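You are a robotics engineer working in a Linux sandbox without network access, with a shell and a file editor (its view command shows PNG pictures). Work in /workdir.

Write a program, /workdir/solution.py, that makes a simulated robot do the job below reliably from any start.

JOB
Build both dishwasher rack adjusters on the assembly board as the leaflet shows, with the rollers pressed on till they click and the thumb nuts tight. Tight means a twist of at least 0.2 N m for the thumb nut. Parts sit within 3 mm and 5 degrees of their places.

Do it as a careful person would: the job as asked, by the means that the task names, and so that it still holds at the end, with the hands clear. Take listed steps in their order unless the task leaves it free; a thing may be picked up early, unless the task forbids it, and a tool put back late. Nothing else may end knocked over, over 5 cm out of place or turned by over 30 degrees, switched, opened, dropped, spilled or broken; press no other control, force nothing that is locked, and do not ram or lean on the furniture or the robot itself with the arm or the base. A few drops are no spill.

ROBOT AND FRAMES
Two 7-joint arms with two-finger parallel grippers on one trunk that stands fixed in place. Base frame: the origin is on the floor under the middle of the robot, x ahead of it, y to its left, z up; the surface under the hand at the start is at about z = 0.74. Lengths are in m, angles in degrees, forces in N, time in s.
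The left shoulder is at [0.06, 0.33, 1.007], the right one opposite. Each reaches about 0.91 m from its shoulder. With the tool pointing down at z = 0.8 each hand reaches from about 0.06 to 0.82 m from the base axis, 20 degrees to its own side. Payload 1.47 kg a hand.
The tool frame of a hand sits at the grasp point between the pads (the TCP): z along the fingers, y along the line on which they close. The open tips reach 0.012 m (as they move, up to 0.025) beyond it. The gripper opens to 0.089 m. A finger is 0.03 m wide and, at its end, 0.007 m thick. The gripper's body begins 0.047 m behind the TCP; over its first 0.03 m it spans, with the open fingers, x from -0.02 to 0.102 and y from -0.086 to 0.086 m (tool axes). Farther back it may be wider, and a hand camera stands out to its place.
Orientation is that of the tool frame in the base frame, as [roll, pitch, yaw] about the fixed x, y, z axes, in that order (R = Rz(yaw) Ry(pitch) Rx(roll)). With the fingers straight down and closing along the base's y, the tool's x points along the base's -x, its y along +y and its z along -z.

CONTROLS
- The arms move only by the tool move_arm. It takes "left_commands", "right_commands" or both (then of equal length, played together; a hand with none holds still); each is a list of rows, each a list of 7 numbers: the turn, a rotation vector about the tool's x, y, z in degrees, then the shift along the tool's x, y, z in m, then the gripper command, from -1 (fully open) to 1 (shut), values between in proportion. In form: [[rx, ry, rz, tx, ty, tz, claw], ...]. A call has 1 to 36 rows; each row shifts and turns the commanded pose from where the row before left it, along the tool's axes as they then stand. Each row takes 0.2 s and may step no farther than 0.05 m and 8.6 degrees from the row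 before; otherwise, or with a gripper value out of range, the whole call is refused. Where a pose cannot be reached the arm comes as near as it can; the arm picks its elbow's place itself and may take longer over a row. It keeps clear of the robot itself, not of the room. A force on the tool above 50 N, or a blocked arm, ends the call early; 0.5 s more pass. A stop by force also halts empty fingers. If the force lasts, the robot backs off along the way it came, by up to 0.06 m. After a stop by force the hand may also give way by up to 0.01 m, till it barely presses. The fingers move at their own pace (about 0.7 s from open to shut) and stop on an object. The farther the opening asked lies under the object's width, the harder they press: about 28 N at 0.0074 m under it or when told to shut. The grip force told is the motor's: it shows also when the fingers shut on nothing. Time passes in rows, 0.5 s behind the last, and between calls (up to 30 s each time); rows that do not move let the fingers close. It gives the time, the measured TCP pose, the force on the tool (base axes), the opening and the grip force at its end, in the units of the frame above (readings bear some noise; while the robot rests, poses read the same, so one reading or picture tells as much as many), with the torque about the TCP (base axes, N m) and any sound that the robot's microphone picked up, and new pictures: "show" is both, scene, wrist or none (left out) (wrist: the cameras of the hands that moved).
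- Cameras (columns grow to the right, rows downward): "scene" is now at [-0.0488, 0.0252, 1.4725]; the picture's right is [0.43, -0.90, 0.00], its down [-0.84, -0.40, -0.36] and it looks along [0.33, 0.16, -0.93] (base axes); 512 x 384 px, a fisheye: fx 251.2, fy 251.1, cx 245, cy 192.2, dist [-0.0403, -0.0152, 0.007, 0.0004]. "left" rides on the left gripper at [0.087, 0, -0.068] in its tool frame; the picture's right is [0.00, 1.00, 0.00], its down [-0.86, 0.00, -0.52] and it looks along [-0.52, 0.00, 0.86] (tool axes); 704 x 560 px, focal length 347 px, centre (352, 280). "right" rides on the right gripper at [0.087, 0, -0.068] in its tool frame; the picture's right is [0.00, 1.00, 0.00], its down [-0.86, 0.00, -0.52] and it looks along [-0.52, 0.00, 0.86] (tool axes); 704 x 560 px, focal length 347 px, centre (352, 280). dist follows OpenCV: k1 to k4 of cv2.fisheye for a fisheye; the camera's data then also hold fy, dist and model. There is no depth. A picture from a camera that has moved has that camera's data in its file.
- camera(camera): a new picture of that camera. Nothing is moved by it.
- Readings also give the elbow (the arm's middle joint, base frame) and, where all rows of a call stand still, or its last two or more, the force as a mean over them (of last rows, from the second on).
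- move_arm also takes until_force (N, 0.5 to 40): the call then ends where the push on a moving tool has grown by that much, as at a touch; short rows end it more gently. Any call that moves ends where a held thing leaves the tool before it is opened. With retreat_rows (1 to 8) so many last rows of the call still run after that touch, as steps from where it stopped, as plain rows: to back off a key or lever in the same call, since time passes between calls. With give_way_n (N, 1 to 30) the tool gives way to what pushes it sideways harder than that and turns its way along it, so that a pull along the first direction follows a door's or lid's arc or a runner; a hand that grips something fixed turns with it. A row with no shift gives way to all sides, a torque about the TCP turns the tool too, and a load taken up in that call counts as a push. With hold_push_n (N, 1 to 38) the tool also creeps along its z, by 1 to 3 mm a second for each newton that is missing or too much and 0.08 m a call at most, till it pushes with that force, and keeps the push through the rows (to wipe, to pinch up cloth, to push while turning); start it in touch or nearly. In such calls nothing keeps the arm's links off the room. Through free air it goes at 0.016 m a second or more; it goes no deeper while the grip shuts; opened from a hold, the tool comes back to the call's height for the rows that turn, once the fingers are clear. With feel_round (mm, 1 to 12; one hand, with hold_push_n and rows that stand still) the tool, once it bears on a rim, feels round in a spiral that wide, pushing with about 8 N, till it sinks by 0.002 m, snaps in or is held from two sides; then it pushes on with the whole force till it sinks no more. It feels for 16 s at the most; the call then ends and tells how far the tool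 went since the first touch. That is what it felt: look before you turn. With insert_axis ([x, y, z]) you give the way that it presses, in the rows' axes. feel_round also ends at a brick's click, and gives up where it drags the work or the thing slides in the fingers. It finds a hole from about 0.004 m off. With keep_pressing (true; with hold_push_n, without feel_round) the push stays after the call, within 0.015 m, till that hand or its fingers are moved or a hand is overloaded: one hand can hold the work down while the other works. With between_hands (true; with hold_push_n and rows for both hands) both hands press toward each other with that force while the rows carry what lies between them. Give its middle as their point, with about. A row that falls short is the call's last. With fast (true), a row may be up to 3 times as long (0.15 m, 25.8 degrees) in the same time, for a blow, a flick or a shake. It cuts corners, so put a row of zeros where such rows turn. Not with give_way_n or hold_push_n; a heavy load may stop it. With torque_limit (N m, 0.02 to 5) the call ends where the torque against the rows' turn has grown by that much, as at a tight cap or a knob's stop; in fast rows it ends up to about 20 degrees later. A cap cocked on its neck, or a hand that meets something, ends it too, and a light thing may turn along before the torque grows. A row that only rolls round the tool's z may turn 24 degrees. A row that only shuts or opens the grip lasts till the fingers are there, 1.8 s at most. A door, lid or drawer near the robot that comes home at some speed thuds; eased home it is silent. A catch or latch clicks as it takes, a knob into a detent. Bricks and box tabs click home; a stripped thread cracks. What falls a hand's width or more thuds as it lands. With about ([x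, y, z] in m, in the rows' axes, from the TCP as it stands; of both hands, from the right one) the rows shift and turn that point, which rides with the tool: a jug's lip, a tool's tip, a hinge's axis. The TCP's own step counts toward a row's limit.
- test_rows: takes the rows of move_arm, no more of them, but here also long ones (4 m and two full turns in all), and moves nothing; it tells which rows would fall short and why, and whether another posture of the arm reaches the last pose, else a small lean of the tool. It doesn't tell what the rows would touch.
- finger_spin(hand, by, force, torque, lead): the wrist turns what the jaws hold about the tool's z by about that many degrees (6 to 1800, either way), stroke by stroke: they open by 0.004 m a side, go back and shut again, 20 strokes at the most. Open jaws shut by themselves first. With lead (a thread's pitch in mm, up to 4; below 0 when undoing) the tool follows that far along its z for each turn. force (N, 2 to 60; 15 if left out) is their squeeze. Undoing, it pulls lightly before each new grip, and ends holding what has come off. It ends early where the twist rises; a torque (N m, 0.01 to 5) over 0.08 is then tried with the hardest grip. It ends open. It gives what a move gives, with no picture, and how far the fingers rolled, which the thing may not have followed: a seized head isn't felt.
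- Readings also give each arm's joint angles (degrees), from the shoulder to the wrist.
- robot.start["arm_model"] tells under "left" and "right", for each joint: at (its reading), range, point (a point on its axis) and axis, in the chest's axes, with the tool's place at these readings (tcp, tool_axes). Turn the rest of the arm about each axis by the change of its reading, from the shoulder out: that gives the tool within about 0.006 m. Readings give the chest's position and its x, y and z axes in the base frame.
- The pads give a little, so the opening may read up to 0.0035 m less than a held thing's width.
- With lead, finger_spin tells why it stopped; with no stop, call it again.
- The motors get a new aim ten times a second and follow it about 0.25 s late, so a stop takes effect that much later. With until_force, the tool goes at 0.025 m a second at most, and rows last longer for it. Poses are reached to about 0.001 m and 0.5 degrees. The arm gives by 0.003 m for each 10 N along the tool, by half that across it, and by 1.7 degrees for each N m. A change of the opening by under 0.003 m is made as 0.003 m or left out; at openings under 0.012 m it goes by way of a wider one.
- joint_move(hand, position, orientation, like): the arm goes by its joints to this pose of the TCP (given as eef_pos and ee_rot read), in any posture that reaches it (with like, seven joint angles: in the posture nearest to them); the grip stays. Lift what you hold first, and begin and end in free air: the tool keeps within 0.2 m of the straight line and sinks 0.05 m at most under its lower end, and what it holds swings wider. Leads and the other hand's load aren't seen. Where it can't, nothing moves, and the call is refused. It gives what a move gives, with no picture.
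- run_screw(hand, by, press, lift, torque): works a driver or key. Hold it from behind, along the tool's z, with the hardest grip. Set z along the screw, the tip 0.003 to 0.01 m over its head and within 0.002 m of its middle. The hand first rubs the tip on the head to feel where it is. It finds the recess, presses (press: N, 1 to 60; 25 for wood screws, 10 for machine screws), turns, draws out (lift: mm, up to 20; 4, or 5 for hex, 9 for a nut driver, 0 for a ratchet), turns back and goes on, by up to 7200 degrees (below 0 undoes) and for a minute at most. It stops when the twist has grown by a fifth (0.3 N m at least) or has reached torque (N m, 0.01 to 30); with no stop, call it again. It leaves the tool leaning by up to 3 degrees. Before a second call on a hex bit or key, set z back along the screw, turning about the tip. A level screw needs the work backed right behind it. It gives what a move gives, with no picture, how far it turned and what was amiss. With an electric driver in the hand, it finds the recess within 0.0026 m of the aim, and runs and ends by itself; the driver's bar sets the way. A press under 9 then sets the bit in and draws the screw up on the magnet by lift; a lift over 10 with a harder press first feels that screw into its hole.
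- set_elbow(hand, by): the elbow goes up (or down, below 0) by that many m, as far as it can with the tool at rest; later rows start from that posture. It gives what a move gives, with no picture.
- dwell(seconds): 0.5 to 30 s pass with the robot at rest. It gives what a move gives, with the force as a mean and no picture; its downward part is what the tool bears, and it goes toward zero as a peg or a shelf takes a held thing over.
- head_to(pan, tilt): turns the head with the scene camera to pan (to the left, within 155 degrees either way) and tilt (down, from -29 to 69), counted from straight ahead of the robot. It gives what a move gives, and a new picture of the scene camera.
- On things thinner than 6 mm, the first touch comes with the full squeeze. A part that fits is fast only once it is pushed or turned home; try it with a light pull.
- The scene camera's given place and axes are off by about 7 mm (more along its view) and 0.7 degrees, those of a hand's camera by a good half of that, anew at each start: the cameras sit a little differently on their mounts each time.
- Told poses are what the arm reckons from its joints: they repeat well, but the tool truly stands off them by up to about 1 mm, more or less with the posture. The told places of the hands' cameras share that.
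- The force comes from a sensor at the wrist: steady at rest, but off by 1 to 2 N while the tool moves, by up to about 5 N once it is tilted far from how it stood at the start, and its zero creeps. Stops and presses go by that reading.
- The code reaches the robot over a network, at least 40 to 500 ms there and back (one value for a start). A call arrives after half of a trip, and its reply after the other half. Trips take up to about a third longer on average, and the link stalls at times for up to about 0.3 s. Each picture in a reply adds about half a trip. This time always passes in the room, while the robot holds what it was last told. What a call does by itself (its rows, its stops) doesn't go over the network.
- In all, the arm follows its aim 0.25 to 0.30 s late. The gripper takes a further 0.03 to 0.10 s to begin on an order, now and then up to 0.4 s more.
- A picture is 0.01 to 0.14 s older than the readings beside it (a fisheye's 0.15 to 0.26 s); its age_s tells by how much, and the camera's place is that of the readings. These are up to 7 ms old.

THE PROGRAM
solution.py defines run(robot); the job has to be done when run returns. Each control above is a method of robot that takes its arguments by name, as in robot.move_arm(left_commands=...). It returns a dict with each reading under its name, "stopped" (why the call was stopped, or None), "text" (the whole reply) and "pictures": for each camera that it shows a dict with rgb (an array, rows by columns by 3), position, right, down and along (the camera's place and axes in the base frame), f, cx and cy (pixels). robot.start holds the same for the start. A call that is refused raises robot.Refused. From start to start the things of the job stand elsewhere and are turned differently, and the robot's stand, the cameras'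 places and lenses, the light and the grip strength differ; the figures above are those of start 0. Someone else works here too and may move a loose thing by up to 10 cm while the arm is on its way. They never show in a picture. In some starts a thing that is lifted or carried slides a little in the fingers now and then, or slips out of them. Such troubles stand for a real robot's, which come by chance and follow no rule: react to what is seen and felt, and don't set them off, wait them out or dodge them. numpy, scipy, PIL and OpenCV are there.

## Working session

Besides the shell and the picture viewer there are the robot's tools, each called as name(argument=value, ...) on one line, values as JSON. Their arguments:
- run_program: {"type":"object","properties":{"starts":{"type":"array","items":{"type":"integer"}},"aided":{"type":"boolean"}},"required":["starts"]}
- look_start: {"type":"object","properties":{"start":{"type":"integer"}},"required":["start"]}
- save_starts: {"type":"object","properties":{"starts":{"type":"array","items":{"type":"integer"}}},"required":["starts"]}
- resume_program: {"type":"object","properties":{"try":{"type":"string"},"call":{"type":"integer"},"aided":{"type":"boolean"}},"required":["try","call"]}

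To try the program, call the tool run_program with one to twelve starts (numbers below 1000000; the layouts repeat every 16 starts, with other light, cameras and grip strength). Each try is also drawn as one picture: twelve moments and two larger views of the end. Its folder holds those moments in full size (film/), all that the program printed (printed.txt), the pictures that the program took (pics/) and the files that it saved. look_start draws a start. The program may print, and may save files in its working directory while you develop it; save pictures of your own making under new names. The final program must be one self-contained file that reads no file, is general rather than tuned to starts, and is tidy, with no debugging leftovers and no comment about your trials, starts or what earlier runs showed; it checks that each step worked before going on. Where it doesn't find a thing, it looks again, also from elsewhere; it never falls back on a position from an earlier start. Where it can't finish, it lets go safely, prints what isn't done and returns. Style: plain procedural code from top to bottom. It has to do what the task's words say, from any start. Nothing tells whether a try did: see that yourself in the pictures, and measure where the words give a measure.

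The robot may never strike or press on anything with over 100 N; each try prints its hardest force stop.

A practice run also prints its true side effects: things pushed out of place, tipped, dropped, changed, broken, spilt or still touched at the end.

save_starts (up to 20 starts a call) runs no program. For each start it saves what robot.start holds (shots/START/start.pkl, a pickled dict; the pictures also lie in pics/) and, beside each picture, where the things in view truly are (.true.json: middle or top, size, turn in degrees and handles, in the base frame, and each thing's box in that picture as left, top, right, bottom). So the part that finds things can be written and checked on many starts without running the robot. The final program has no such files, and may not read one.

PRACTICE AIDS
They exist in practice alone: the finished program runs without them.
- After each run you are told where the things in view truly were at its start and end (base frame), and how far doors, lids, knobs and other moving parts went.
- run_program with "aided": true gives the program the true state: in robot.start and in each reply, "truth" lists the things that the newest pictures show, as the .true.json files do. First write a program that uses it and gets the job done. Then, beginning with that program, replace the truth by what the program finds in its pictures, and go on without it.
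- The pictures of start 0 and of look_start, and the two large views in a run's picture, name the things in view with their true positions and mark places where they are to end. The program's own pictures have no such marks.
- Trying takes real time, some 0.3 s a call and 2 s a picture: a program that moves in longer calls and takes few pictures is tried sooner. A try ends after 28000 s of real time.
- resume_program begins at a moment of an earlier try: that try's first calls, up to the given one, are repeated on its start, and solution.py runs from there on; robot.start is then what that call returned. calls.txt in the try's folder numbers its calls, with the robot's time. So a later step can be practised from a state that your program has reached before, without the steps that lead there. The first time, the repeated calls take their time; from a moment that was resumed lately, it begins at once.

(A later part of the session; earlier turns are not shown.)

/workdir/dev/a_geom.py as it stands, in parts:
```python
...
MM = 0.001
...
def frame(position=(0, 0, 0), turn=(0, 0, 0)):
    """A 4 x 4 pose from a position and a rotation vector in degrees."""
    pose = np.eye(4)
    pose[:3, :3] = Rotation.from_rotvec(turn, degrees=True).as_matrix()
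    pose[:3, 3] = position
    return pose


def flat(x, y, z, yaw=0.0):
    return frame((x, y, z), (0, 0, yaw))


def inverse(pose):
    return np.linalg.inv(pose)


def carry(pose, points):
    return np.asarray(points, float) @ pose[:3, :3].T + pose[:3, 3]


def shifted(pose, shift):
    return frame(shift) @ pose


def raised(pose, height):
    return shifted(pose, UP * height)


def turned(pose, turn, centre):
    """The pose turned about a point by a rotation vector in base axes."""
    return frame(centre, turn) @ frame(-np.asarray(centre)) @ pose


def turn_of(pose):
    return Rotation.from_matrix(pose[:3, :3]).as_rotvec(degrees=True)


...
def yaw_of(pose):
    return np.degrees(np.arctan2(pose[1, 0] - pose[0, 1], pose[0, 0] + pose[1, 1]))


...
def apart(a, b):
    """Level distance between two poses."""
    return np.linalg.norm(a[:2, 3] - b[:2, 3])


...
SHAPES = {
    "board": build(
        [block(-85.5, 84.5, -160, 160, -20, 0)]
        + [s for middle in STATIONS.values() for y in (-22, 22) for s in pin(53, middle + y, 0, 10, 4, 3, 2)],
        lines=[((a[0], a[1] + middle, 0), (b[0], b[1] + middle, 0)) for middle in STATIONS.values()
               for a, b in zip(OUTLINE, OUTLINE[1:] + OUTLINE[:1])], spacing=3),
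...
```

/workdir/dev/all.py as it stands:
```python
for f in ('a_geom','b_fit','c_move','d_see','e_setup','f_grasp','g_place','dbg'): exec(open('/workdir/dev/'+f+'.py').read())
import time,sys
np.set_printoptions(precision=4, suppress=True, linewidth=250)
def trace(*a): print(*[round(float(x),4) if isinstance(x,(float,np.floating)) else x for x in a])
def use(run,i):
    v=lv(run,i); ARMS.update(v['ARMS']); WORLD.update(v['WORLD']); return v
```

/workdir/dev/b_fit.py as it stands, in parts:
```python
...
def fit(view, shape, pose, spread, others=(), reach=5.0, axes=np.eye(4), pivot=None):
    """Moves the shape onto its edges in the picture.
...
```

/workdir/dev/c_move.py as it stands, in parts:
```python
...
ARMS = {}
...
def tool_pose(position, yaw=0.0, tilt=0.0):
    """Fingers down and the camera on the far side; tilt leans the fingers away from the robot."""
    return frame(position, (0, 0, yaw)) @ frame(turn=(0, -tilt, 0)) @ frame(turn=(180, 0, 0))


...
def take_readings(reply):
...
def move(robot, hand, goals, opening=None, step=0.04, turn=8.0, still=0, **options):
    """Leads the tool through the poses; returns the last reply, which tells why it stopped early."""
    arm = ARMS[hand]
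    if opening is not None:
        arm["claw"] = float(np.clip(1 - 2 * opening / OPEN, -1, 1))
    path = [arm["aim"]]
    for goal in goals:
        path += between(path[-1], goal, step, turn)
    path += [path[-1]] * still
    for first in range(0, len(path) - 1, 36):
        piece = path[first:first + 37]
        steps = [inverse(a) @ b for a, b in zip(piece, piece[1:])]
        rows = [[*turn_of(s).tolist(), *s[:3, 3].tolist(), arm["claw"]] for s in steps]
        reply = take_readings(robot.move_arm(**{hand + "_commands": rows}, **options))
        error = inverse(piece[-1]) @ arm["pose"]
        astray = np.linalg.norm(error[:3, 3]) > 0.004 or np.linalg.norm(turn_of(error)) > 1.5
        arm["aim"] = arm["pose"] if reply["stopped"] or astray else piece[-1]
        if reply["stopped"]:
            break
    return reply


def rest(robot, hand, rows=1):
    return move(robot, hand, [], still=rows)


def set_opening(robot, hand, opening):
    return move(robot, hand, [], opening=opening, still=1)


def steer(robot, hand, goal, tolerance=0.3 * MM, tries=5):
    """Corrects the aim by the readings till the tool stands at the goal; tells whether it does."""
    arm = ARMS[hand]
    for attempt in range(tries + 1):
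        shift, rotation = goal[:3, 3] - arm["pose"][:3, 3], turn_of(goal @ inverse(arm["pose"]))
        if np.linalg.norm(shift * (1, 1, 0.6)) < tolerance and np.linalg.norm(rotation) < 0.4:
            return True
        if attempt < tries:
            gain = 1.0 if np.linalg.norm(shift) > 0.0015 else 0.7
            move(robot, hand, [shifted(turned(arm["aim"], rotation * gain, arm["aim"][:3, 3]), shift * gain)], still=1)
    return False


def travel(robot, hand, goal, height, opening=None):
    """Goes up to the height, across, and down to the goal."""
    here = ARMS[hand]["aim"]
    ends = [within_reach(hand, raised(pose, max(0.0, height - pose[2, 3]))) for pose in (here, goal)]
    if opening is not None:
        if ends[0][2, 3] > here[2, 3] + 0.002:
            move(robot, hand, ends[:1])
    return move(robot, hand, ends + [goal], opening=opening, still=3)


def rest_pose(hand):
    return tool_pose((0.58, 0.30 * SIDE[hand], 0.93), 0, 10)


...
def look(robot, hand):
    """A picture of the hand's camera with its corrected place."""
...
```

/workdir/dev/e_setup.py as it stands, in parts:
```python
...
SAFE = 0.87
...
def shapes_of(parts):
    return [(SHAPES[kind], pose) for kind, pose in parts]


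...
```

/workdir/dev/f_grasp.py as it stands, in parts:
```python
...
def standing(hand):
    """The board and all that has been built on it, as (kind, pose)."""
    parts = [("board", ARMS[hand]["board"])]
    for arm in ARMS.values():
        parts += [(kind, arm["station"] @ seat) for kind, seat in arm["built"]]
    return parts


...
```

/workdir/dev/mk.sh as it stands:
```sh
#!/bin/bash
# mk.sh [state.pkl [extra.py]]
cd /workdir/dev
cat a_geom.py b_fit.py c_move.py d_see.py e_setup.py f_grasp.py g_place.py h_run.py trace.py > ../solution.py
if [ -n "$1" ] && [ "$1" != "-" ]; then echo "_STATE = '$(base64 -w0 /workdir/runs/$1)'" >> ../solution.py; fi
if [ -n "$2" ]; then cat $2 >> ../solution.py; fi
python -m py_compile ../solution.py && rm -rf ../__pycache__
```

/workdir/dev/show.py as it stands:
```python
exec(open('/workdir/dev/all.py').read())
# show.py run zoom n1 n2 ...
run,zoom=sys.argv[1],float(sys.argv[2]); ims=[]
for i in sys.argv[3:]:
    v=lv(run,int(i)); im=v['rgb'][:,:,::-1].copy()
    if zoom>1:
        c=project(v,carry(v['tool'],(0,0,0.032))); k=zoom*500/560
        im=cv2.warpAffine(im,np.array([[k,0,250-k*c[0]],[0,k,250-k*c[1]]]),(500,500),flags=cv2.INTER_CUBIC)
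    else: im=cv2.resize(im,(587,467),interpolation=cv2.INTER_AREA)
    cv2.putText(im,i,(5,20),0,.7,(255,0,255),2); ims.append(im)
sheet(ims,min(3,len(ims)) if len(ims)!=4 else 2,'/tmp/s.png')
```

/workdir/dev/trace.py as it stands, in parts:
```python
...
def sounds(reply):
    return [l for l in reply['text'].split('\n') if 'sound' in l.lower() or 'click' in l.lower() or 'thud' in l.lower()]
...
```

View /tmp/s.png

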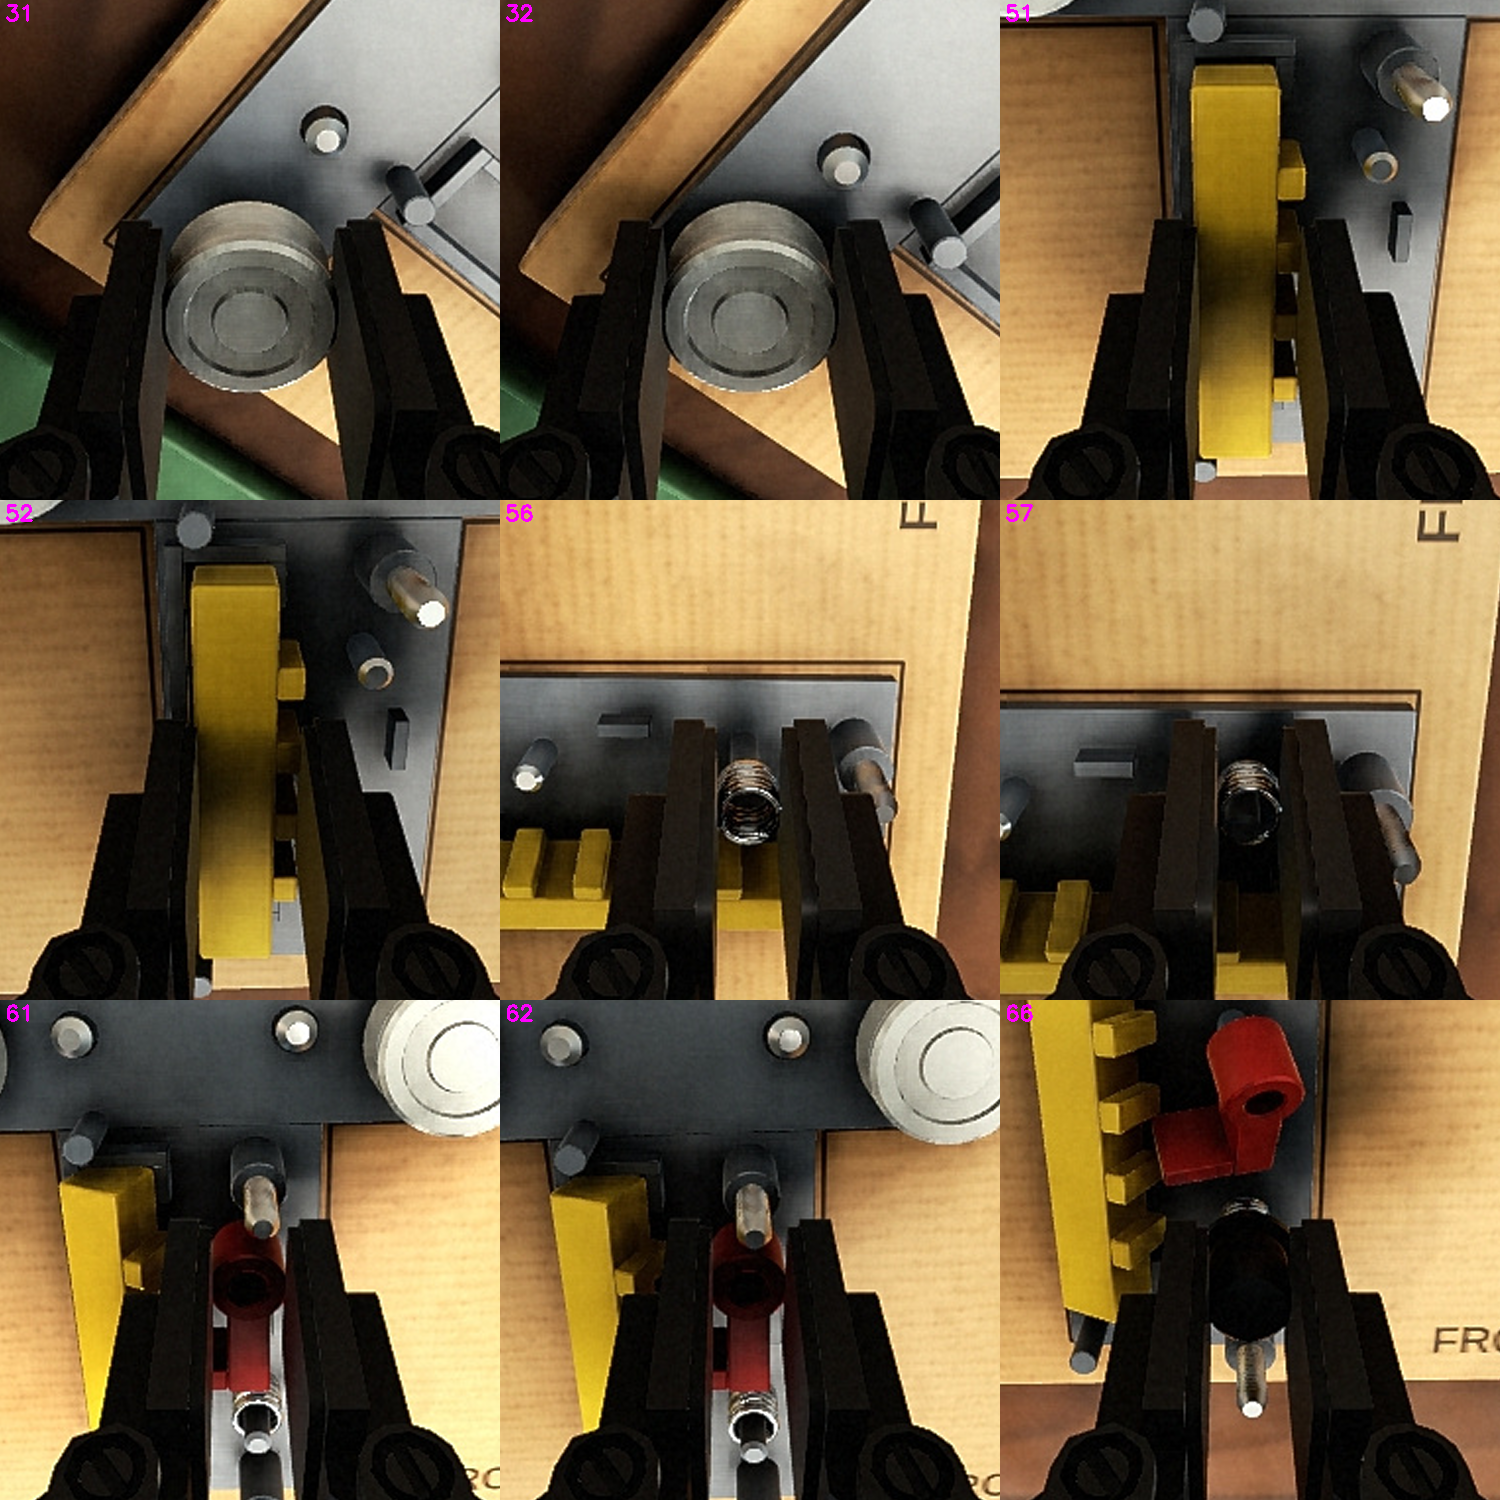

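```bash
cd /workdir/dev; cat > /tmp/a.py <<'E'
exec(open('/workdir/dev/all.py').read())
for i in (21,23,26,28,31,32,33,36,37,38,41,42,43,46,47,48,51,52,53,56,57,58,61,62,63,66,68,71,73,76):
    v=use('008' if i>23 else '006',i); arm=ARMS[v['hand']]; B=arm['board']
    o=shapes_of(standing(v['hand'])[1:])
    p,s=max((fit(v,SHAPES['board'],shifted(B,(dx,0,0)),(3,3,.01,.01,.01,1),o,reach=7) for dx in (0,-.003)),key=lambda r:r[1])
    print(i,v['hand'][0],((p[:2,3]-B[:2,3])/MM).round(2),round(yaw_of(p)-yaw_of(B),2),round(s,2),end=' | ')
E
python /tmp/a.py; echo; grep -A7 "## c30[2-5] " ../runs/008_start0/replies.txt | grep -v "rot\|^--" | cut -c1-100
```

```text
21 l [-0.32 -0.56] -0.11 0.48 | 23 l [-0.01 -0.36] -0.07 0.7 | 26 r [0.63 0.52] -0.09 0.43 | 28 r [-0.04 -0.02] -0.04 0.67 | 31 l [-0.34 -0.13] -0.01 0.85 | 32 l [-0.28 -0.27] -0.02 0.84 | 33 l [-0.39 -0.05] 0.01 0.88 | 36 l [-0.16 -0.24] 0.02 0.86 | 37 l [-0.34 -0.31] 0.06 0.81 | 38 l [-0.24  0.08] 0.02 0.87 | 41 r [-0.06 -0.  ] -0.02 0.9 | 42 r [-0.23  0.03] 0.03 0.85 | 43 r [ 0.05 -0.14] 0.02 0.93 | 46 r [-0.35  0.01] 0.07 0.86 | 47 r [-0.13  0.15] 0.05 0.72 | 48 r [0.11 0.17] -0.04 0.86 | 51 l [-0.12 -0.61] -0.01 0.86 | 52 l [ 0.03 -0.47] -0.03 0.86 | 53 l [-0.15 -0.4 ] -0.02 0.82 | 56 l [ 0.31 -0.13] 0.0 0.87 | 57 l [ 0.29 -0.08] 0.05 0.87 | 58 l [-2.49  0.27] 0.84 0.79 | 61 l [-2.44  0.01] 0.82 0.67 | 62 l [-2.19  0.11] 0.79 0.69 | 63 l [-2.39  0.24] 0.78 0.73 | 66 l [-2.68 -0.19] 0.82 0.71 | 68 l [-2.75 -0.05] 0.78 0.81 | 71 l [-2.76  0.06] 0.81 0.7 | 73 l [-2.77  0.35] 0.78 0.82 | 76 l [-2.69  0.25] 0.82 0.74 | 
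## c302 camera {'camera': 'left'} 
taken
## c303 move_arm {'left_commands': 1} 
time_s: 407.7
left_eef_pos: [0.6545, 0.081, 0.797]
left_ft_force: [0.0, 0.0, 0.4]
left_mean force: [0.05, -0.03, 0.42]
left_moment: [0.01, -0.12, 0.03]
left_grip_width: 0.0157
## c304 move_arm {'left_commands': 4} 
time_s: 409.0
left_eef_pos: [0.6545, 0.0818, 0.8317]
left_ft_force: [-0.8, -0.3, 0.0]
left_moment: [0.07, -0.09, 0.02]
left_grip_width: 0.0159
left_grasp_force: 0.1
## c305 move_arm {'left_commands': 1} 
time_s: 410.2
left_eef_pos: [0.6544, 0.0815, 0.8315]
left_ft_force: [-0.9, -0.5, 0.1]
left_mean force: [-0.85, -0.42, 0.04]
left_moment: [0.08, -0.11, 0.02]
left_grip_width: 0.0597
```

```bash
cd /workdir/dev; cat > x1.py <<'E'
def resumed(robot, loc):
    travel(robot,'right',rest_pose('right'),SAFE)
    hand='left'; arm=ARMS[hand]
    g=tool_pose((0.69,0.10,0.86),0,10)
    travel(robot,hand,g,SAFE,0.02)
    def err(): return (arm['pose'][:3,3]-arm['aim'][:3,3])/MM
    def pos(): return (arm['pose'][:3,3]-g[:3,3])/MM
    trace('start',err())
    for ax in range(3):
        o=[]
        for d in [0.5*k for k in (1,2,3,4,5,4,3,2,1,0,-1,-2,-3,-2,-1,0)]:
            move(robot,hand,[shifted(g,np.eye(3)[ax]*d*MM)],still=1); o.append('%.1f:(%.1f %.1f %.1f)'%(d,*pos()))
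        trace('axis',ax,*o)
    rng=np.random.default_rng(0)
    for name,amp,n,per in (('spiral',3,16,4),('spiral2',2,12,4),('zig',2.5,10,2),('vert',3,10,2),('none',0,0,1)):
        o=[]
        for k in range(4):
            off=rng.normal(size=3)*0.01
            path=[shifted(g,off)]*1+[g]
            for i in range(n):
                a=amp*(1-i/n)*MM; ph=2*np.pi*i/per
                d={'s':(a*np.cos(ph),a*np.sin(ph),0.7*a*np.cos(ph+0.8)),'z':(a*np.cos(ph),a*np.cos(ph),a*np.cos(ph)),'v':(0,0,a*np.cos(ph))}[name[0]]
                path.append(shifted(g,d))
            move(robot,hand,path+[g],still=1); s='(%.1f %.1f %.1f)'%tuple(err())
            if k<2:
                move(robot,hand,[raised(g,-.004)],step=.001); s+='>(%.1f %.1f %.1f)'%tuple(err())
                move(robot,hand,[raised(g,-.010)],step=.001); s+='>(%.1f %.1f %.1f)'%tuple(err())
            o.append(s)
        trace(name,*o)
    trace(arm['joints'])
E
./mk.sh 008_start0/c0104.pkl x1.py; head -3 ../runs/008_start0/calls.txt; tail -2 ../runs/008_start0/calls.txt
```

```text
1 4.2 s joint_move
2 5.6 s move_arm
3 5.7 s camera
393 510.5 s move_arm
394 511.5 s move_arm
```

resume_program(try="008_start0", call=104)

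```text
start 0: the program ran to its end; ended at 315 s after 90 calls; force stops 0; side effects: none; picture: runs/009_start0/film.png
truly, at the start (base frame, m): assembly board middle [0.692, 0.014, 0.755], turned -90.0 degrees; adjuster carrier middle [0.736, 0.324, 0.762], turned -90.0 degrees; toothed slider middle [0.696, 0.4, 0.751], turned -90.0 degrees; ratchet pawl middle [0.72, 0.243, 0.751], turned -90.0 degrees; button spring middle [0.666, 0.24, 0.749], turned -90.0 degrees; adjuster button middle [0.618, 0.24, 0.752], turned -90.0 degrees; adjuster cover middle [0.582, 0.336, 0.752], turned -90.0 degrees; adjuster carrier middle [0.736, -0.296, 0.762], turned -90.0 degrees; toothed slider middle [0.696, -0.22, 0.751], turned -90.0 degrees; ratchet pawl middle [0.72, -0.376, 0.751], turned -90.0 degrees; button spring middle [0.666, -0.38, 0.749], turned -90.0 degrees; adjuster button middle [0.618, -0.38, 0.752], turned -90.0 degrees; adjuster cover middle [0.582, -0.284, 0.752], turned -90.0 degrees; rail roller middle [0.616, 0.404, 0.752], turned -90.0 degrees; thumb nut middle [0.571, 0.234, 0.756], turned -90.0 degrees; rail roller middle [0.537, 0.422, 0.752], turned -111.0 degrees
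truly, at the end (base frame, m): assembly board middle [0.692, 0.014, 0.755], turned -90.0 degrees; adjuster carrier middle [0.692, 0.092, 0.778], turned -90.0 degrees; toothed slider middle [0.696, 0.399, 0.751], turned -90.0 degrees; ratchet pawl middle [0.72, 0.243, 0.751], turned -90.0 degrees; button spring middle [0.666, 0.24, 0.749], turned -90.0 degrees; adjuster button middle [0.618, 0.24, 0.752], turned -90.0 degrees; adjuster cover middle [0.582, 0.336, 0.752], turned -90.0 degrees; adjuster carrier middle [0.692, -0.064, 0.778], turned -90.0 degrees; toothed slider middle [0.696, -0.22, 0.751], turned -90.0 degrees; ratchet pawl middle [0.72, -0.376, 0.751], turned -90.0 degrees; button spring middle [0.666, -0.38, 0.749], turned -90.0 degrees; adjuster button middle [0.618, -0.38, 0.752], turned -90.0 degrees; adjuster cover middle [0.582, -0.284, 0.752], turned -90.0 degrees; rail roller middle [0.616, 0.404, 0.752], turned -90.0 degrees; thumb nut middle [0.571, 0.234, 0.756], turned -90.0 degrees; rail roller middle [0.537, 0.422, 0.752], turned -111.0 degrees
```

```bash
cd /workdir; d=$(ls -dt runs/* | head -1); echo $d; cat $d/trace.txt
```

```text
runs/009_start0
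167s c106 p28 start [-0.40 0.70 0.20]
183s c122 p28 axis 0 0.5:(-0.5 0.7 0.2) 1.0:(0.7 -0.1 0.2) 1.5:(0.7 0.0 0.3) 2.0:(1.7 0.4 0.3) 2.5:(1.7 0.5 0.5) 2.0:(1.7 0.5 0.4) 1.5:(1.7 0.5 0.4) 1.0:(0.8 -0.1 0.5) 0.5:(0.8 -0.1 0.4) 0.0:(-0.6 0.4 0.2) -0.5:(-0.6 0.4 0.1) -1.0:(-1.6 0.1 0.5) -1.5:(-1.6 0.1 0.4) -1.0:(-1.6 0.0 0.4) -0.5:(-1.6 0.0 0.4) 0.0:(-0.7 0.5 0.1)
198s c138 p28 axis 1 0.5:(-0.7 0.5 0.2) 1.0:(-0.7 0.5 0.2) 1.5:(-1.0 1.8 0.3) 2.0:(-1.0 1.8 0.3) 2.5:(-0.4 3.0 0.2) 2.0:(0.0 2.3 0.2) 1.5:(-1.0 1.8 0.2) 1.0:(-0.5 0.9 0.2) 0.5:(-0.5 0.9 0.3) 0.0:(-0.5 0.9 0.3) -0.5:(-0.1 -0.3 0.3) -1.0:(-0.1 -0.2 0.4) -1.5:(-0.5 -1.5 0.5) -1.0:(-0.9 -0.7 0.3) -0.5:(-1.0 -0.8 0.2) 0.0:(-0.2 -0.3 0.3)
214s c154 p28 axis 2 0.5:(-0.2 -0.2 0.4) 1.0:(-0.5 0.7 1.6) 1.5:(-0.5 0.8 1.6) 2.0:(-0.5 0.6 2.4) 2.5:(-0.5 0.6 2.3) 2.0:(-0.5 0.6 2.3) 1.5:(-0.5 0.6 2.3) 1.0:(-0.6 0.6 1.0) 0.5:(-0.6 0.6 1.2) 0.0:(-0.5 0.6 0.5) -0.5:(-0.4 0.7 -0.8) -1.0:(-0.4 0.7 -0.7) -1.5:(-0.5 0.8 -1.8) -1.0:(-0.1 -0.2 -0.8) -0.5:(-0.1 -0.2 -0.7) 0.0:(-0.2 -0.4 0.4)
239s c162 p28 spiral (-1.2 0.3 0.0)>(-0.5 0.3 -0.3)>(-0.5 0.3 0.7) (-0.5 -0.1 0.5)>(-0.3 0.0 -0.3)>(0.8 0.1 1.0) (0.2 -0.1 1.0) (0.0 0.2 0.8)
262s c170 p28 spiral2 (0.2 0.0 0.6)>(-0.2 0.4 1.1)>(0.7 0.8 1.1) (0.7 0.1 0.9)>(0.9 -0.1 1.2)>(0.7 -0.4 1.6) (1.2 0.2 1.5) (1.2 0.4 1.2)
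282s c178 p28 zig (1.3 0.3 1.3)>(1.3 -0.1 0.8)>(1.3 -0.3 1.3) (1.3 0.1 1.2)>(0.8 0.1 1.9)>(1.4 0.5 1.9) (2.2 0.0 1.9) (2.4 0.2 1.7)
303s c186 p28 vert (1.7 0.0 1.6)>(1.7 -0.1 1.9)>(2.3 0.4 2.4) (2.3 0.2 1.9)>(2.5 0.1 2.2)>(2.4 -0.1 2.4) (0.0 0.0 0.0) (-0.2 -0.7 -0.2)
315s c194 p28 none (-0.3 -0.7 0.0)>(-0.1 -0.4 0.3)>(0.1 -0.4 0.4) (0.0 -0.1 -0.2)>(0.3 -0.3 0.0)>(0.4 -0.3 0.3) (0.7 0.0 0.3) (0.7 -0.4 0.6)
315s c194 p28 [-12.0, 49.9, 49.2, 80.1, -46.6, 60.3, 45.3]
```

```bash
cd /workdir/dev; python - <<'E'
s=open('c_move.py').read()
a=s.index('    for first in range(0, len(path) - 1, 36):'); b=s.index('def rest(')
s=s[:a]+'''    for first in range(1, len(path), 36):
        rows, aim = [], arm["aim"]
        for pose in path[first:first + 36]:
            change = inverse(aim) @ pose
            rotation, shift = turn_of(change).round(1), change[:3, 3].round(4)
            rows.append([*rotation.tolist(), *shift.tolist(), arm["claw"]])
            aim = aim @ frame(shift, rotation)
        reply = take_readings(robot.move_arm(**{hand + "_commands": rows}, **options))
        error = inverse(aim) @ arm["pose"]
        astray = np.linalg.norm(error[:3, 3]) > 0.004 or np.linalg.norm(turn_of(error)) > 1.5
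        arm["aim"] = arm["pose"] if reply["stopped"] or (astray and np.linalg.norm(arm["force"]) < 4) else aim
        if reply["stopped"]:
            break
    return reply


'''+s[b:]
a=s.index('def steer('); b=s.index('def travel(')
s=s[:a]+'''def circles(pose, radii):
    """Poses a quarter turn apart on level circles round a pose."""
    return [shifted(pose, carry(flat(0, 0, 0, 90 * k + 20), (radius, 0, 0))) for k, radius in enumerate(radii)]


def steer(robot, hand, goal, tolerance=0.3 * MM, tries=3):
    """Brings the tool to the goal by its readings; a dying wiggle frees the joints, which stick on short ways."""
    arm = ARMS[hand]
    for _ in range(tries):
        shift, rotation = goal[:3, 3] - arm["pose"][:3, 3], turn_of(goal @ inverse(arm["pose"]))
        if arm.get("wiggled") is not arm["pose"]:
            shift, rotation = goal[:3, 3] - arm["aim"][:3, 3] + arm["offset"], turn_of(goal @ inverse(arm["aim"]))
        aim = shifted(turned(arm["aim"], rotation, arm["aim"][:3, 3]), shift)
        move(robot, hand, circles(aim, np.linspace(1.8, 0.4, 8) * MM) + [aim], step=0.02, still=1)
        arm["wiggled"], arm["offset"] = arm["pose"], arm["aim"][:3, 3] - arm["pose"][:3, 3]
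        trace("  steer", (goal[:3, 3] - arm["pose"][:3, 3]) / MM, turn_of(goal @ inverse(arm["pose"])), arm["offset"] / MM)
        if apart(goal, arm["pose"]) < tolerance and abs(goal[2, 3] - arm["pose"][2, 3]) < 0.6 * MM:
            break


'''+s[b:]
open('c_move.py','w').write(s)
E
cat > x1.py <<'E'
def resumed(robot, loc):
    hand='left'; arm=ARMS[hand]; arm['offset']=np.zeros(3); z0=arm['pose'][2,3]
    for i in range(14):
        f=arm['force']
        r=move(robot,hand,[shifted(arm['aim'],(f[0]*0.25*MM,f[1]*0.25*MM,-0.0022))],still=2)
        trace('press',(arm['pose'][2,3]-z0)/MM,(arm['aim'][:3,3]-arm['pose'][:3,3])/MM,arm['force'],arm['moment'],turn_of(arm['pose']@inverse(arm['aim'])),sounds(r),r['stopped'])
        if sounds(r): trace([k for k in r if 'left' not in k and 'right' not in k]); look(robot,hand)
        if arm['force'][2]>36: break
    move(robot,hand,[shifted(arm['aim'],arm['pose'][:3,3]-arm['aim'][:3,3])],still=2,step=.005)
    trace('relaxed',(arm['pose'][2,3]-z0)/MM,arm['force'])
    look(robot,hand)
    for i in range(4):
        move(robot,hand,[raised(arm['aim'],.001)],still=2); trace('pull',(arm['pose'][2,3]-z0)/MM,arm['force'])
    move(robot,hand,[raised(arm['aim'],-.004)],still=2)
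    set_opening(robot,hand,0.036); move(robot,hand,[raised(arm['aim'],.05)])
    rng=np.random.default_rng(0)
    for k in range(6):
        g=tool_pose((0.69+rng.normal()*.02,0.10+rng.normal()*.05,0.86),rng.normal()*20,10)
        travel(robot,hand,g,SAFE); trace('next',(arm['aim'][:3,3]-arm['pose'][:3,3])/MM); steer(robot,hand,g)
        o=[]
        for d in (2,4,8):
            move(robot,hand,[raised(arm['aim'],-(2 if d<8 else 4)*MM)],step=.0008); o.append((arm['pose'][:3,3]-raised(g,-d*MM)[:3,3])/MM)
        trace('descent',*o)
E
./mk.sh 008_start0/c0128.pkl x1.py
```

```text
(no output)
```

resume_program(try="008_start0", call=128)

```text
start 0: the program ran to its end; ended at 302 s after 63 calls; force stops 0; side effects: none; picture: runs/010_start0/film.png
truly, at the start (base frame, m): assembly board middle [0.692, 0.014, 0.755], turned -90.0 degrees; adjuster carrier middle [0.736, 0.324, 0.762], turned -90.0 degrees; toothed slider middle [0.696, 0.4, 0.751], turned -90.0 degrees; ratchet pawl middle [0.72, 0.243, 0.751], turned -90.0 degrees; button spring middle [0.666, 0.24, 0.749], turned -90.0 degrees; adjuster button middle [0.618, 0.24, 0.752], turned -90.0 degrees; adjuster cover middle [0.582, 0.336, 0.752], turned -90.0 degrees; adjuster carrier middle [0.736, -0.296, 0.762], turned -90.0 degrees; toothed slider middle [0.696, -0.22, 0.751], turned -90.0 degrees; ratchet pawl middle [0.72, -0.376, 0.751], turned -90.0 degrees; button spring middle [0.666, -0.38, 0.749], turned -90.0 degrees; adjuster button middle [0.618, -0.38, 0.752], turned -90.0 degrees; adjuster cover middle [0.582, -0.284, 0.752], turned -90.0 degrees; rail roller middle [0.616, 0.404, 0.752], turned -90.0 degrees; thumb nut middle [0.571, 0.234, 0.756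], turned -90.0 degrees; rail roller middle [0.537, 0.422, 0.752], turned -111.0 degrees
truly, at the end (base frame, m): assembly board middle [0.692, 0.014, 0.755], turned -90.0 degrees; adjuster carrier middle [0.692, 0.092, 0.778], turned -91.0 degrees; toothed slider middle [0.696, 0.399, 0.751], turned -90.0 degrees; ratchet pawl middle [0.72, 0.243, 0.751], turned -90.0 degrees; button spring middle [0.666, 0.24, 0.749], turned -90.0 degrees; adjuster button middle [0.618, 0.24, 0.752], turned -90.0 degrees; adjuster cover middle [0.582, 0.336, 0.752], turned -90.0 degrees; adjuster carrier middle [0.692, -0.064, 0.778], turned -90.0 degrees; toothed slider middle [0.696, -0.22, 0.751], turned -90.0 degrees; ratchet pawl middle [0.72, -0.376, 0.751], turned -90.0 degrees; button spring middle [0.666, -0.38, 0.749], turned -90.0 degrees; adjuster button middle [0.618, -0.38, 0.752], turned -90.0 degrees; adjuster cover middle [0.582, -0.284, 0.752], turned -90.0 degrees; rail roller middle [0.743, 0.142, 0.774], turned -141.0 degrees; rail roller middle [0.537, 0.422, 0.752], turned -111.0 degrees; rail roller middle [0.616, -0.216, 0.752], turned -90.0 degrees
```

```bash
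cd /workdir; d=$(ls -dt runs/* | head -1); echo $d; cut -d' ' -f4- $d/trace.txt
```

```text
runs/010_start0
press 0 [0.12 -0.10 -2.16] [-0.01 0.80 2.84] [0.04 -0.07 0.00] [-0.01 -0.14 0.02] [] None
press 0 [-0.18 0.05 -4.31] [-2.43 1.22 5.79] [0.02 -0.01 -0.01] [-0.01 -0.14 0.02] [] None
press -0.1 [-0.91 0.33 -6.45] [-2.32 1.83 8.12] [0.06 0.00 0.00] [-0.03 -0.28 0.04] [] None
press -0.1 [-1.53 0.67 -8.62] [-2.06 1.35 10.24] [0.02 -0.01 -0.01] [-0.18 -0.41 0.04] [] None
press -0.3 [-1.98 0.91 -10.66] [-1.32 1.19 13.01] [0.03 -0.03 0.00] [-0.21 -0.69 -0.03] [] None
press -0.4 [-2.43 1.17 -12.77] [-2.84 1.80 15.56] [0.04 -0.04 0.00] [-0.29 -0.75 -0.03] [] None
press -1.7 [-2.89 1.31 -13.65] [-0.92 1.13 16.34] [-0.03 -0.08 0.00] [-0.38 -0.95 0.09] [] None
press -2.2 [-3.09 1.56 -15.34] [-1.33 1.31 17.85] [-0.06 -0.08 -0.01] [-0.45 -1.02 0.09] [] None
press -3.7 [-3.46 2.08 -16.04] [-1.39 1.17 18.15] [-0.07 -0.07 0.00] [-0.45 -1.02 0.09] [] None
press -4 [-3.81 2.34 -17.95] [-1.81 0.69 20.48] [-0.03 -0.07 0.01] [-0.53 -1.08 -0.01] [] None
press -4.1 [-4.23 2.53 -20.06] [-3.64 1.40 23.34] [-0.02 -0.08 -0.01] [-0.54 -1.22 0.01] [] None
press -4.2 [-5.15 2.85 -22.14] [-1.77 0.77 24.75] [0.00 -0.12 0.00] [-0.63 -1.42 0.03] [] None
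press -4.2 [-5.57 3.04 -24.35] [-3.34 1.52 27.54] [-0.01 -0.08 -0.03] [-0.63 -1.42 0.03] [] None
press -4.6 [-6.31 3.52 -26.13] [-1.79 0.96 30.26] [-0.05 -0.05 -0.02] [-0.72 -1.63 0.05] [] None
relaxed -4.2 [0.91 0.95 2.41]
pull -4.2 [0.73 0.87 1.05]
pull -3.1 [0.4500 0.1400 -0.8200]
pull -1.8 [-0.2700 0.1300 -0.7200]
pull -0.9 [-0.4900 0.0400 -0.8600]
next [0.76 0.16 -0.20]
  steer [0.41 0.59 0.20] [0.10 0.02 0.33] [0.46 0.56 0.20]
  steer [0.51 -0.41 -0.40] [0.10 0.02 -0.17] [1.01 0.16 -0.20]
  steer [-0.49 0.69 0.50] [-0.36 -0.19 -0.16] [0.49 0.87 0.26]
descent [0.49 0.11 0.00] [0.99 0.01 -0.50] [0.89 -0.09 -0.60]
next [0.36 0.28 -0.27]
  steer [-0.40 -0.48 -0.10] [0.09 0.11 0.15] [0.12 0.36 0.15]
  steer [0.70 -0.18 -0.20] [0.09 0.11 0.15] [0.79 0.20 -0.04]
  steer [0.20 0.32 0.10] [-0.28 -0.14 -0.32] [0.96 0.48 0.07]
descent [0.20 -0.32 -0.10] [0.00 -0.42 -0.10] [0.20 -0.42 -0.40]
next [0.51 0.35 0.17]
  steer [-1.02 0.35 0.30] [0.02 -0.31 0.14] [-0.05 0.84 0.41]
  steer [0.28 0.05 0.00] [-0.17 0.15 0.09] [0.23 0.89 0.42]
descent [-0.48 1.25 0.10] [-0.78 0.55 0.30] [-0.48 0.75 0.00]
next [1.39 0.16 -0.14]
  steer [0.59 -0.36 -0.30] [-0.00 0.00 0.33] [0.80 0.56 0.10]
  steer [0.29 0.04 -0.30] [-0.00 0.00 -0.17] [1.07 0.56 -0.21]
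descent [0.71 0.76 0.00] [0.61 0.76 0.00] [0.61 0.76 -0.20]
next [0.84 0.14 -0.24]
  steer [-0.70 -0.74 0.30] [0.04 0.09 -0.12] [0.34 -0.17 0.09]
  steer [0.70 0.56 -0.10] [0.04 0.09 0.38] [1.00 0.37 -0.06]
  steer [-0.40 -0.44 0.00] [0.04 0.09 -0.12] [0.63 -0.09 -0.09]
descent [0.30 0.34 -0.30] [0.60 0.34 -0.30] [0.90 0.44 -0.40]
next [0.49 0.33 0.31]
  steer [-0.45 0.39 0.20] [-0.00 0.00 0.27] [0.20 0.26 0.12]
  steer [0.25 0.29 -0.30] [0.00 -0.00 -0.23] [0.49 0.50 -0.16]
  steer [0.0547 -0.1129 0.7000] [0.01 0.10 0.27] [0.57 0.38 0.58]
descent [0.05 0.11 -0.40] [-0.05 0.41 -0.10] [0.05 0.01 -0.20]
```

```bash
cd /workdir; grep -v "^left_\|^right_\|^chest\|^head\|^time_s\|joints allow\|^##" runs/010_start0/replies.txt | sort | uniq -c; cat runs/008_start0/replies.txt | grep -v "^left_\|^right_\|^chest\|^head\|^time_s\|joints allow\|^##" | cut -c1-100| sed 's/row [0-9]*//' | sort | uniq -c; grep "left_grip_width\|left_grasp\|left_ee_rot" runs/010_start0/replies.txt | head -57 | paste - - - | cut -c1-120; cd dev; cp ../runs/008_start0/v031.pkl ../runs/010_start0/; python show.py 010 3.5 31 32
```

```text
      1 heard: snap
      1 taken
      2 stopped in  (left hand): the force on the tool changed by as much as was asked; the commanded 
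      6 stopped in  (left hand): the force on the tool changed by as much as was asked; the commanded p
      1 stopped in  (right hand): the force on the tool changed by as much as was asked; the commanded 
     53 taken
left_ee_rot: [-179.9, -10.2, -50.1]	left_grip_width: 0.0299	left_grasp_force: 27.8
left_ee_rot: [-179.9, -10.2, -50.1]	left_grip_width: 0.0299	left_grasp_force: 27.6
left_ee_rot: [-179.8, -10.3, -50.1]	left_grip_width: 0.0299	left_grasp_force: 27.8
left_ee_rot: [-179.8, -10.5, -50.1]	left_grip_width: 0.0299	left_grasp_force: 28.5
left_ee_rot: [-179.6, -10.7, -50.2]	left_grip_width: 0.0299	left_grasp_force: 27.7
left_ee_rot: [-179.6, -10.8, -50.2]	left_grip_width: 0.0299	left_grasp_force: 27.8
left_ee_rot: [-179.5, -11.0, -50.1]	left_grip_width: 0.0299	left_grasp_force: 27.5
left_ee_rot: [-179.5, -11.1, -50.1]	left_grip_width: 0.0299	left_grasp_force: 27.7
left_ee_rot: [-179.5, -11.1, -50.1]	left_grip_width: 0.0299	left_grasp_force: 28.2
left_ee_rot: [-179.5, -11.2, -50.2]	left_grip_width: 0.0299	left_grasp_force: 28.4
left_ee_rot: [-179.4, -11.3, -50.2]	left_grip_width: 0.0299	left_grasp_force: 27.4
left_ee_rot: [-179.3, -11.5, -50.2]	left_grip_width: 0.0299	left_grasp_force: 27.6
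left_ee_rot: [-179.3, -11.5, -50.2]	left_grip_width: 0.0299	left_grasp_force: 27.4
left_ee_rot: [-179.2, -11.7, -50.2]	left_grip_width: 0.0299	left_grasp_force: 27.4
left_ee_rot: [-179.8, -10.3, -50.0]	left_grip_width: 0.0299	left_grasp_force: 27.8
left_ee_rot: [-179.9, -10.2, -50.0]	left_grip_width: 0.0299	left_grasp_force: 27.8
left_ee_rot: [-179.9, -10.1, -50.1]	left_grip_width: 0.0299	left_grasp_force: 28.3
left_ee_rot: [-179.9, -10.1, -50.1]	left_grip_width: 0.0299	left_grasp_force: 28.1
left_ee_rot: [-179.9, -10.1, -50.1]	left_grip_width: 0.0299	left_grasp_force: 27.6
```

View /tmp/s.png

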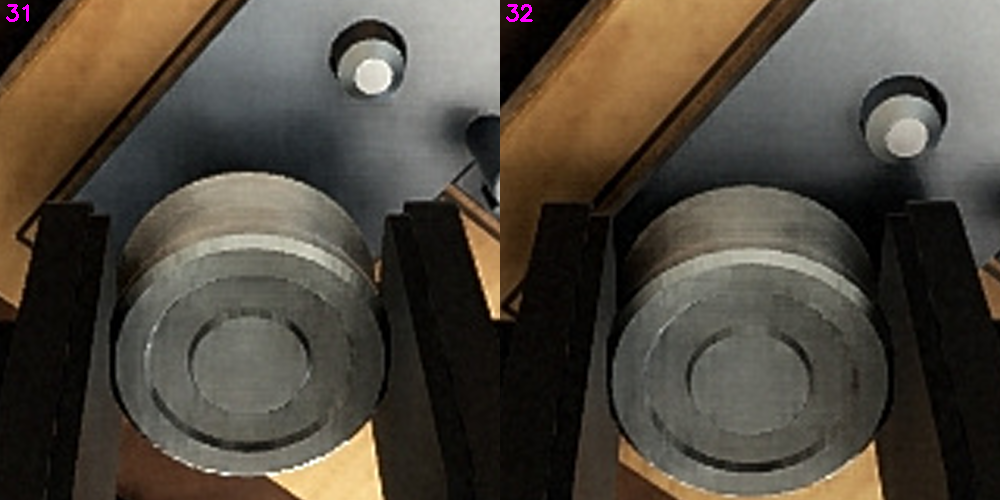

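```bash
cd /workdir; grep -n "^##\|heard" runs/010_start0/replies.txt | grep -B2 heard; grep -B22 -A3 heard runs/010_start0/replies.txt | grep -v "^right\|chest"
```

```text
121:## c134 move_arm {'left_commands': 3} 
145:## c135 move_arm {'left_commands': 3} 
169:heard: snap
left_eef_pos: [0.7405, 0.1451, 0.7936]
left_ee_rot: [-179.5, -11.0, -50.1]
left_ft_force: [-0.9, 1.2, 16.2]
left_mean force: [-0.92, 1.13, 16.34]
left_moment: [-0.03, -0.08, 0.0]
left_grip_width: 0.0299
left_grasp_force: 27.5
left_joint angles: [-17.6, 66.3, 54.6, 68.8, -50.3, 58.8, -14.6]
left_elbow: [0.3401, 0.374, 1.0971]
left joints allow a turn about the tool's z of: [160.0, -230.0]
head pan, tilt: [25.4, 68.8]
heard: snap
## c136 move_arm {'left_commands': 3} 
time_s: 204.3
left_eef_pos: [0.7405, 0.1451, 0.7931]
```

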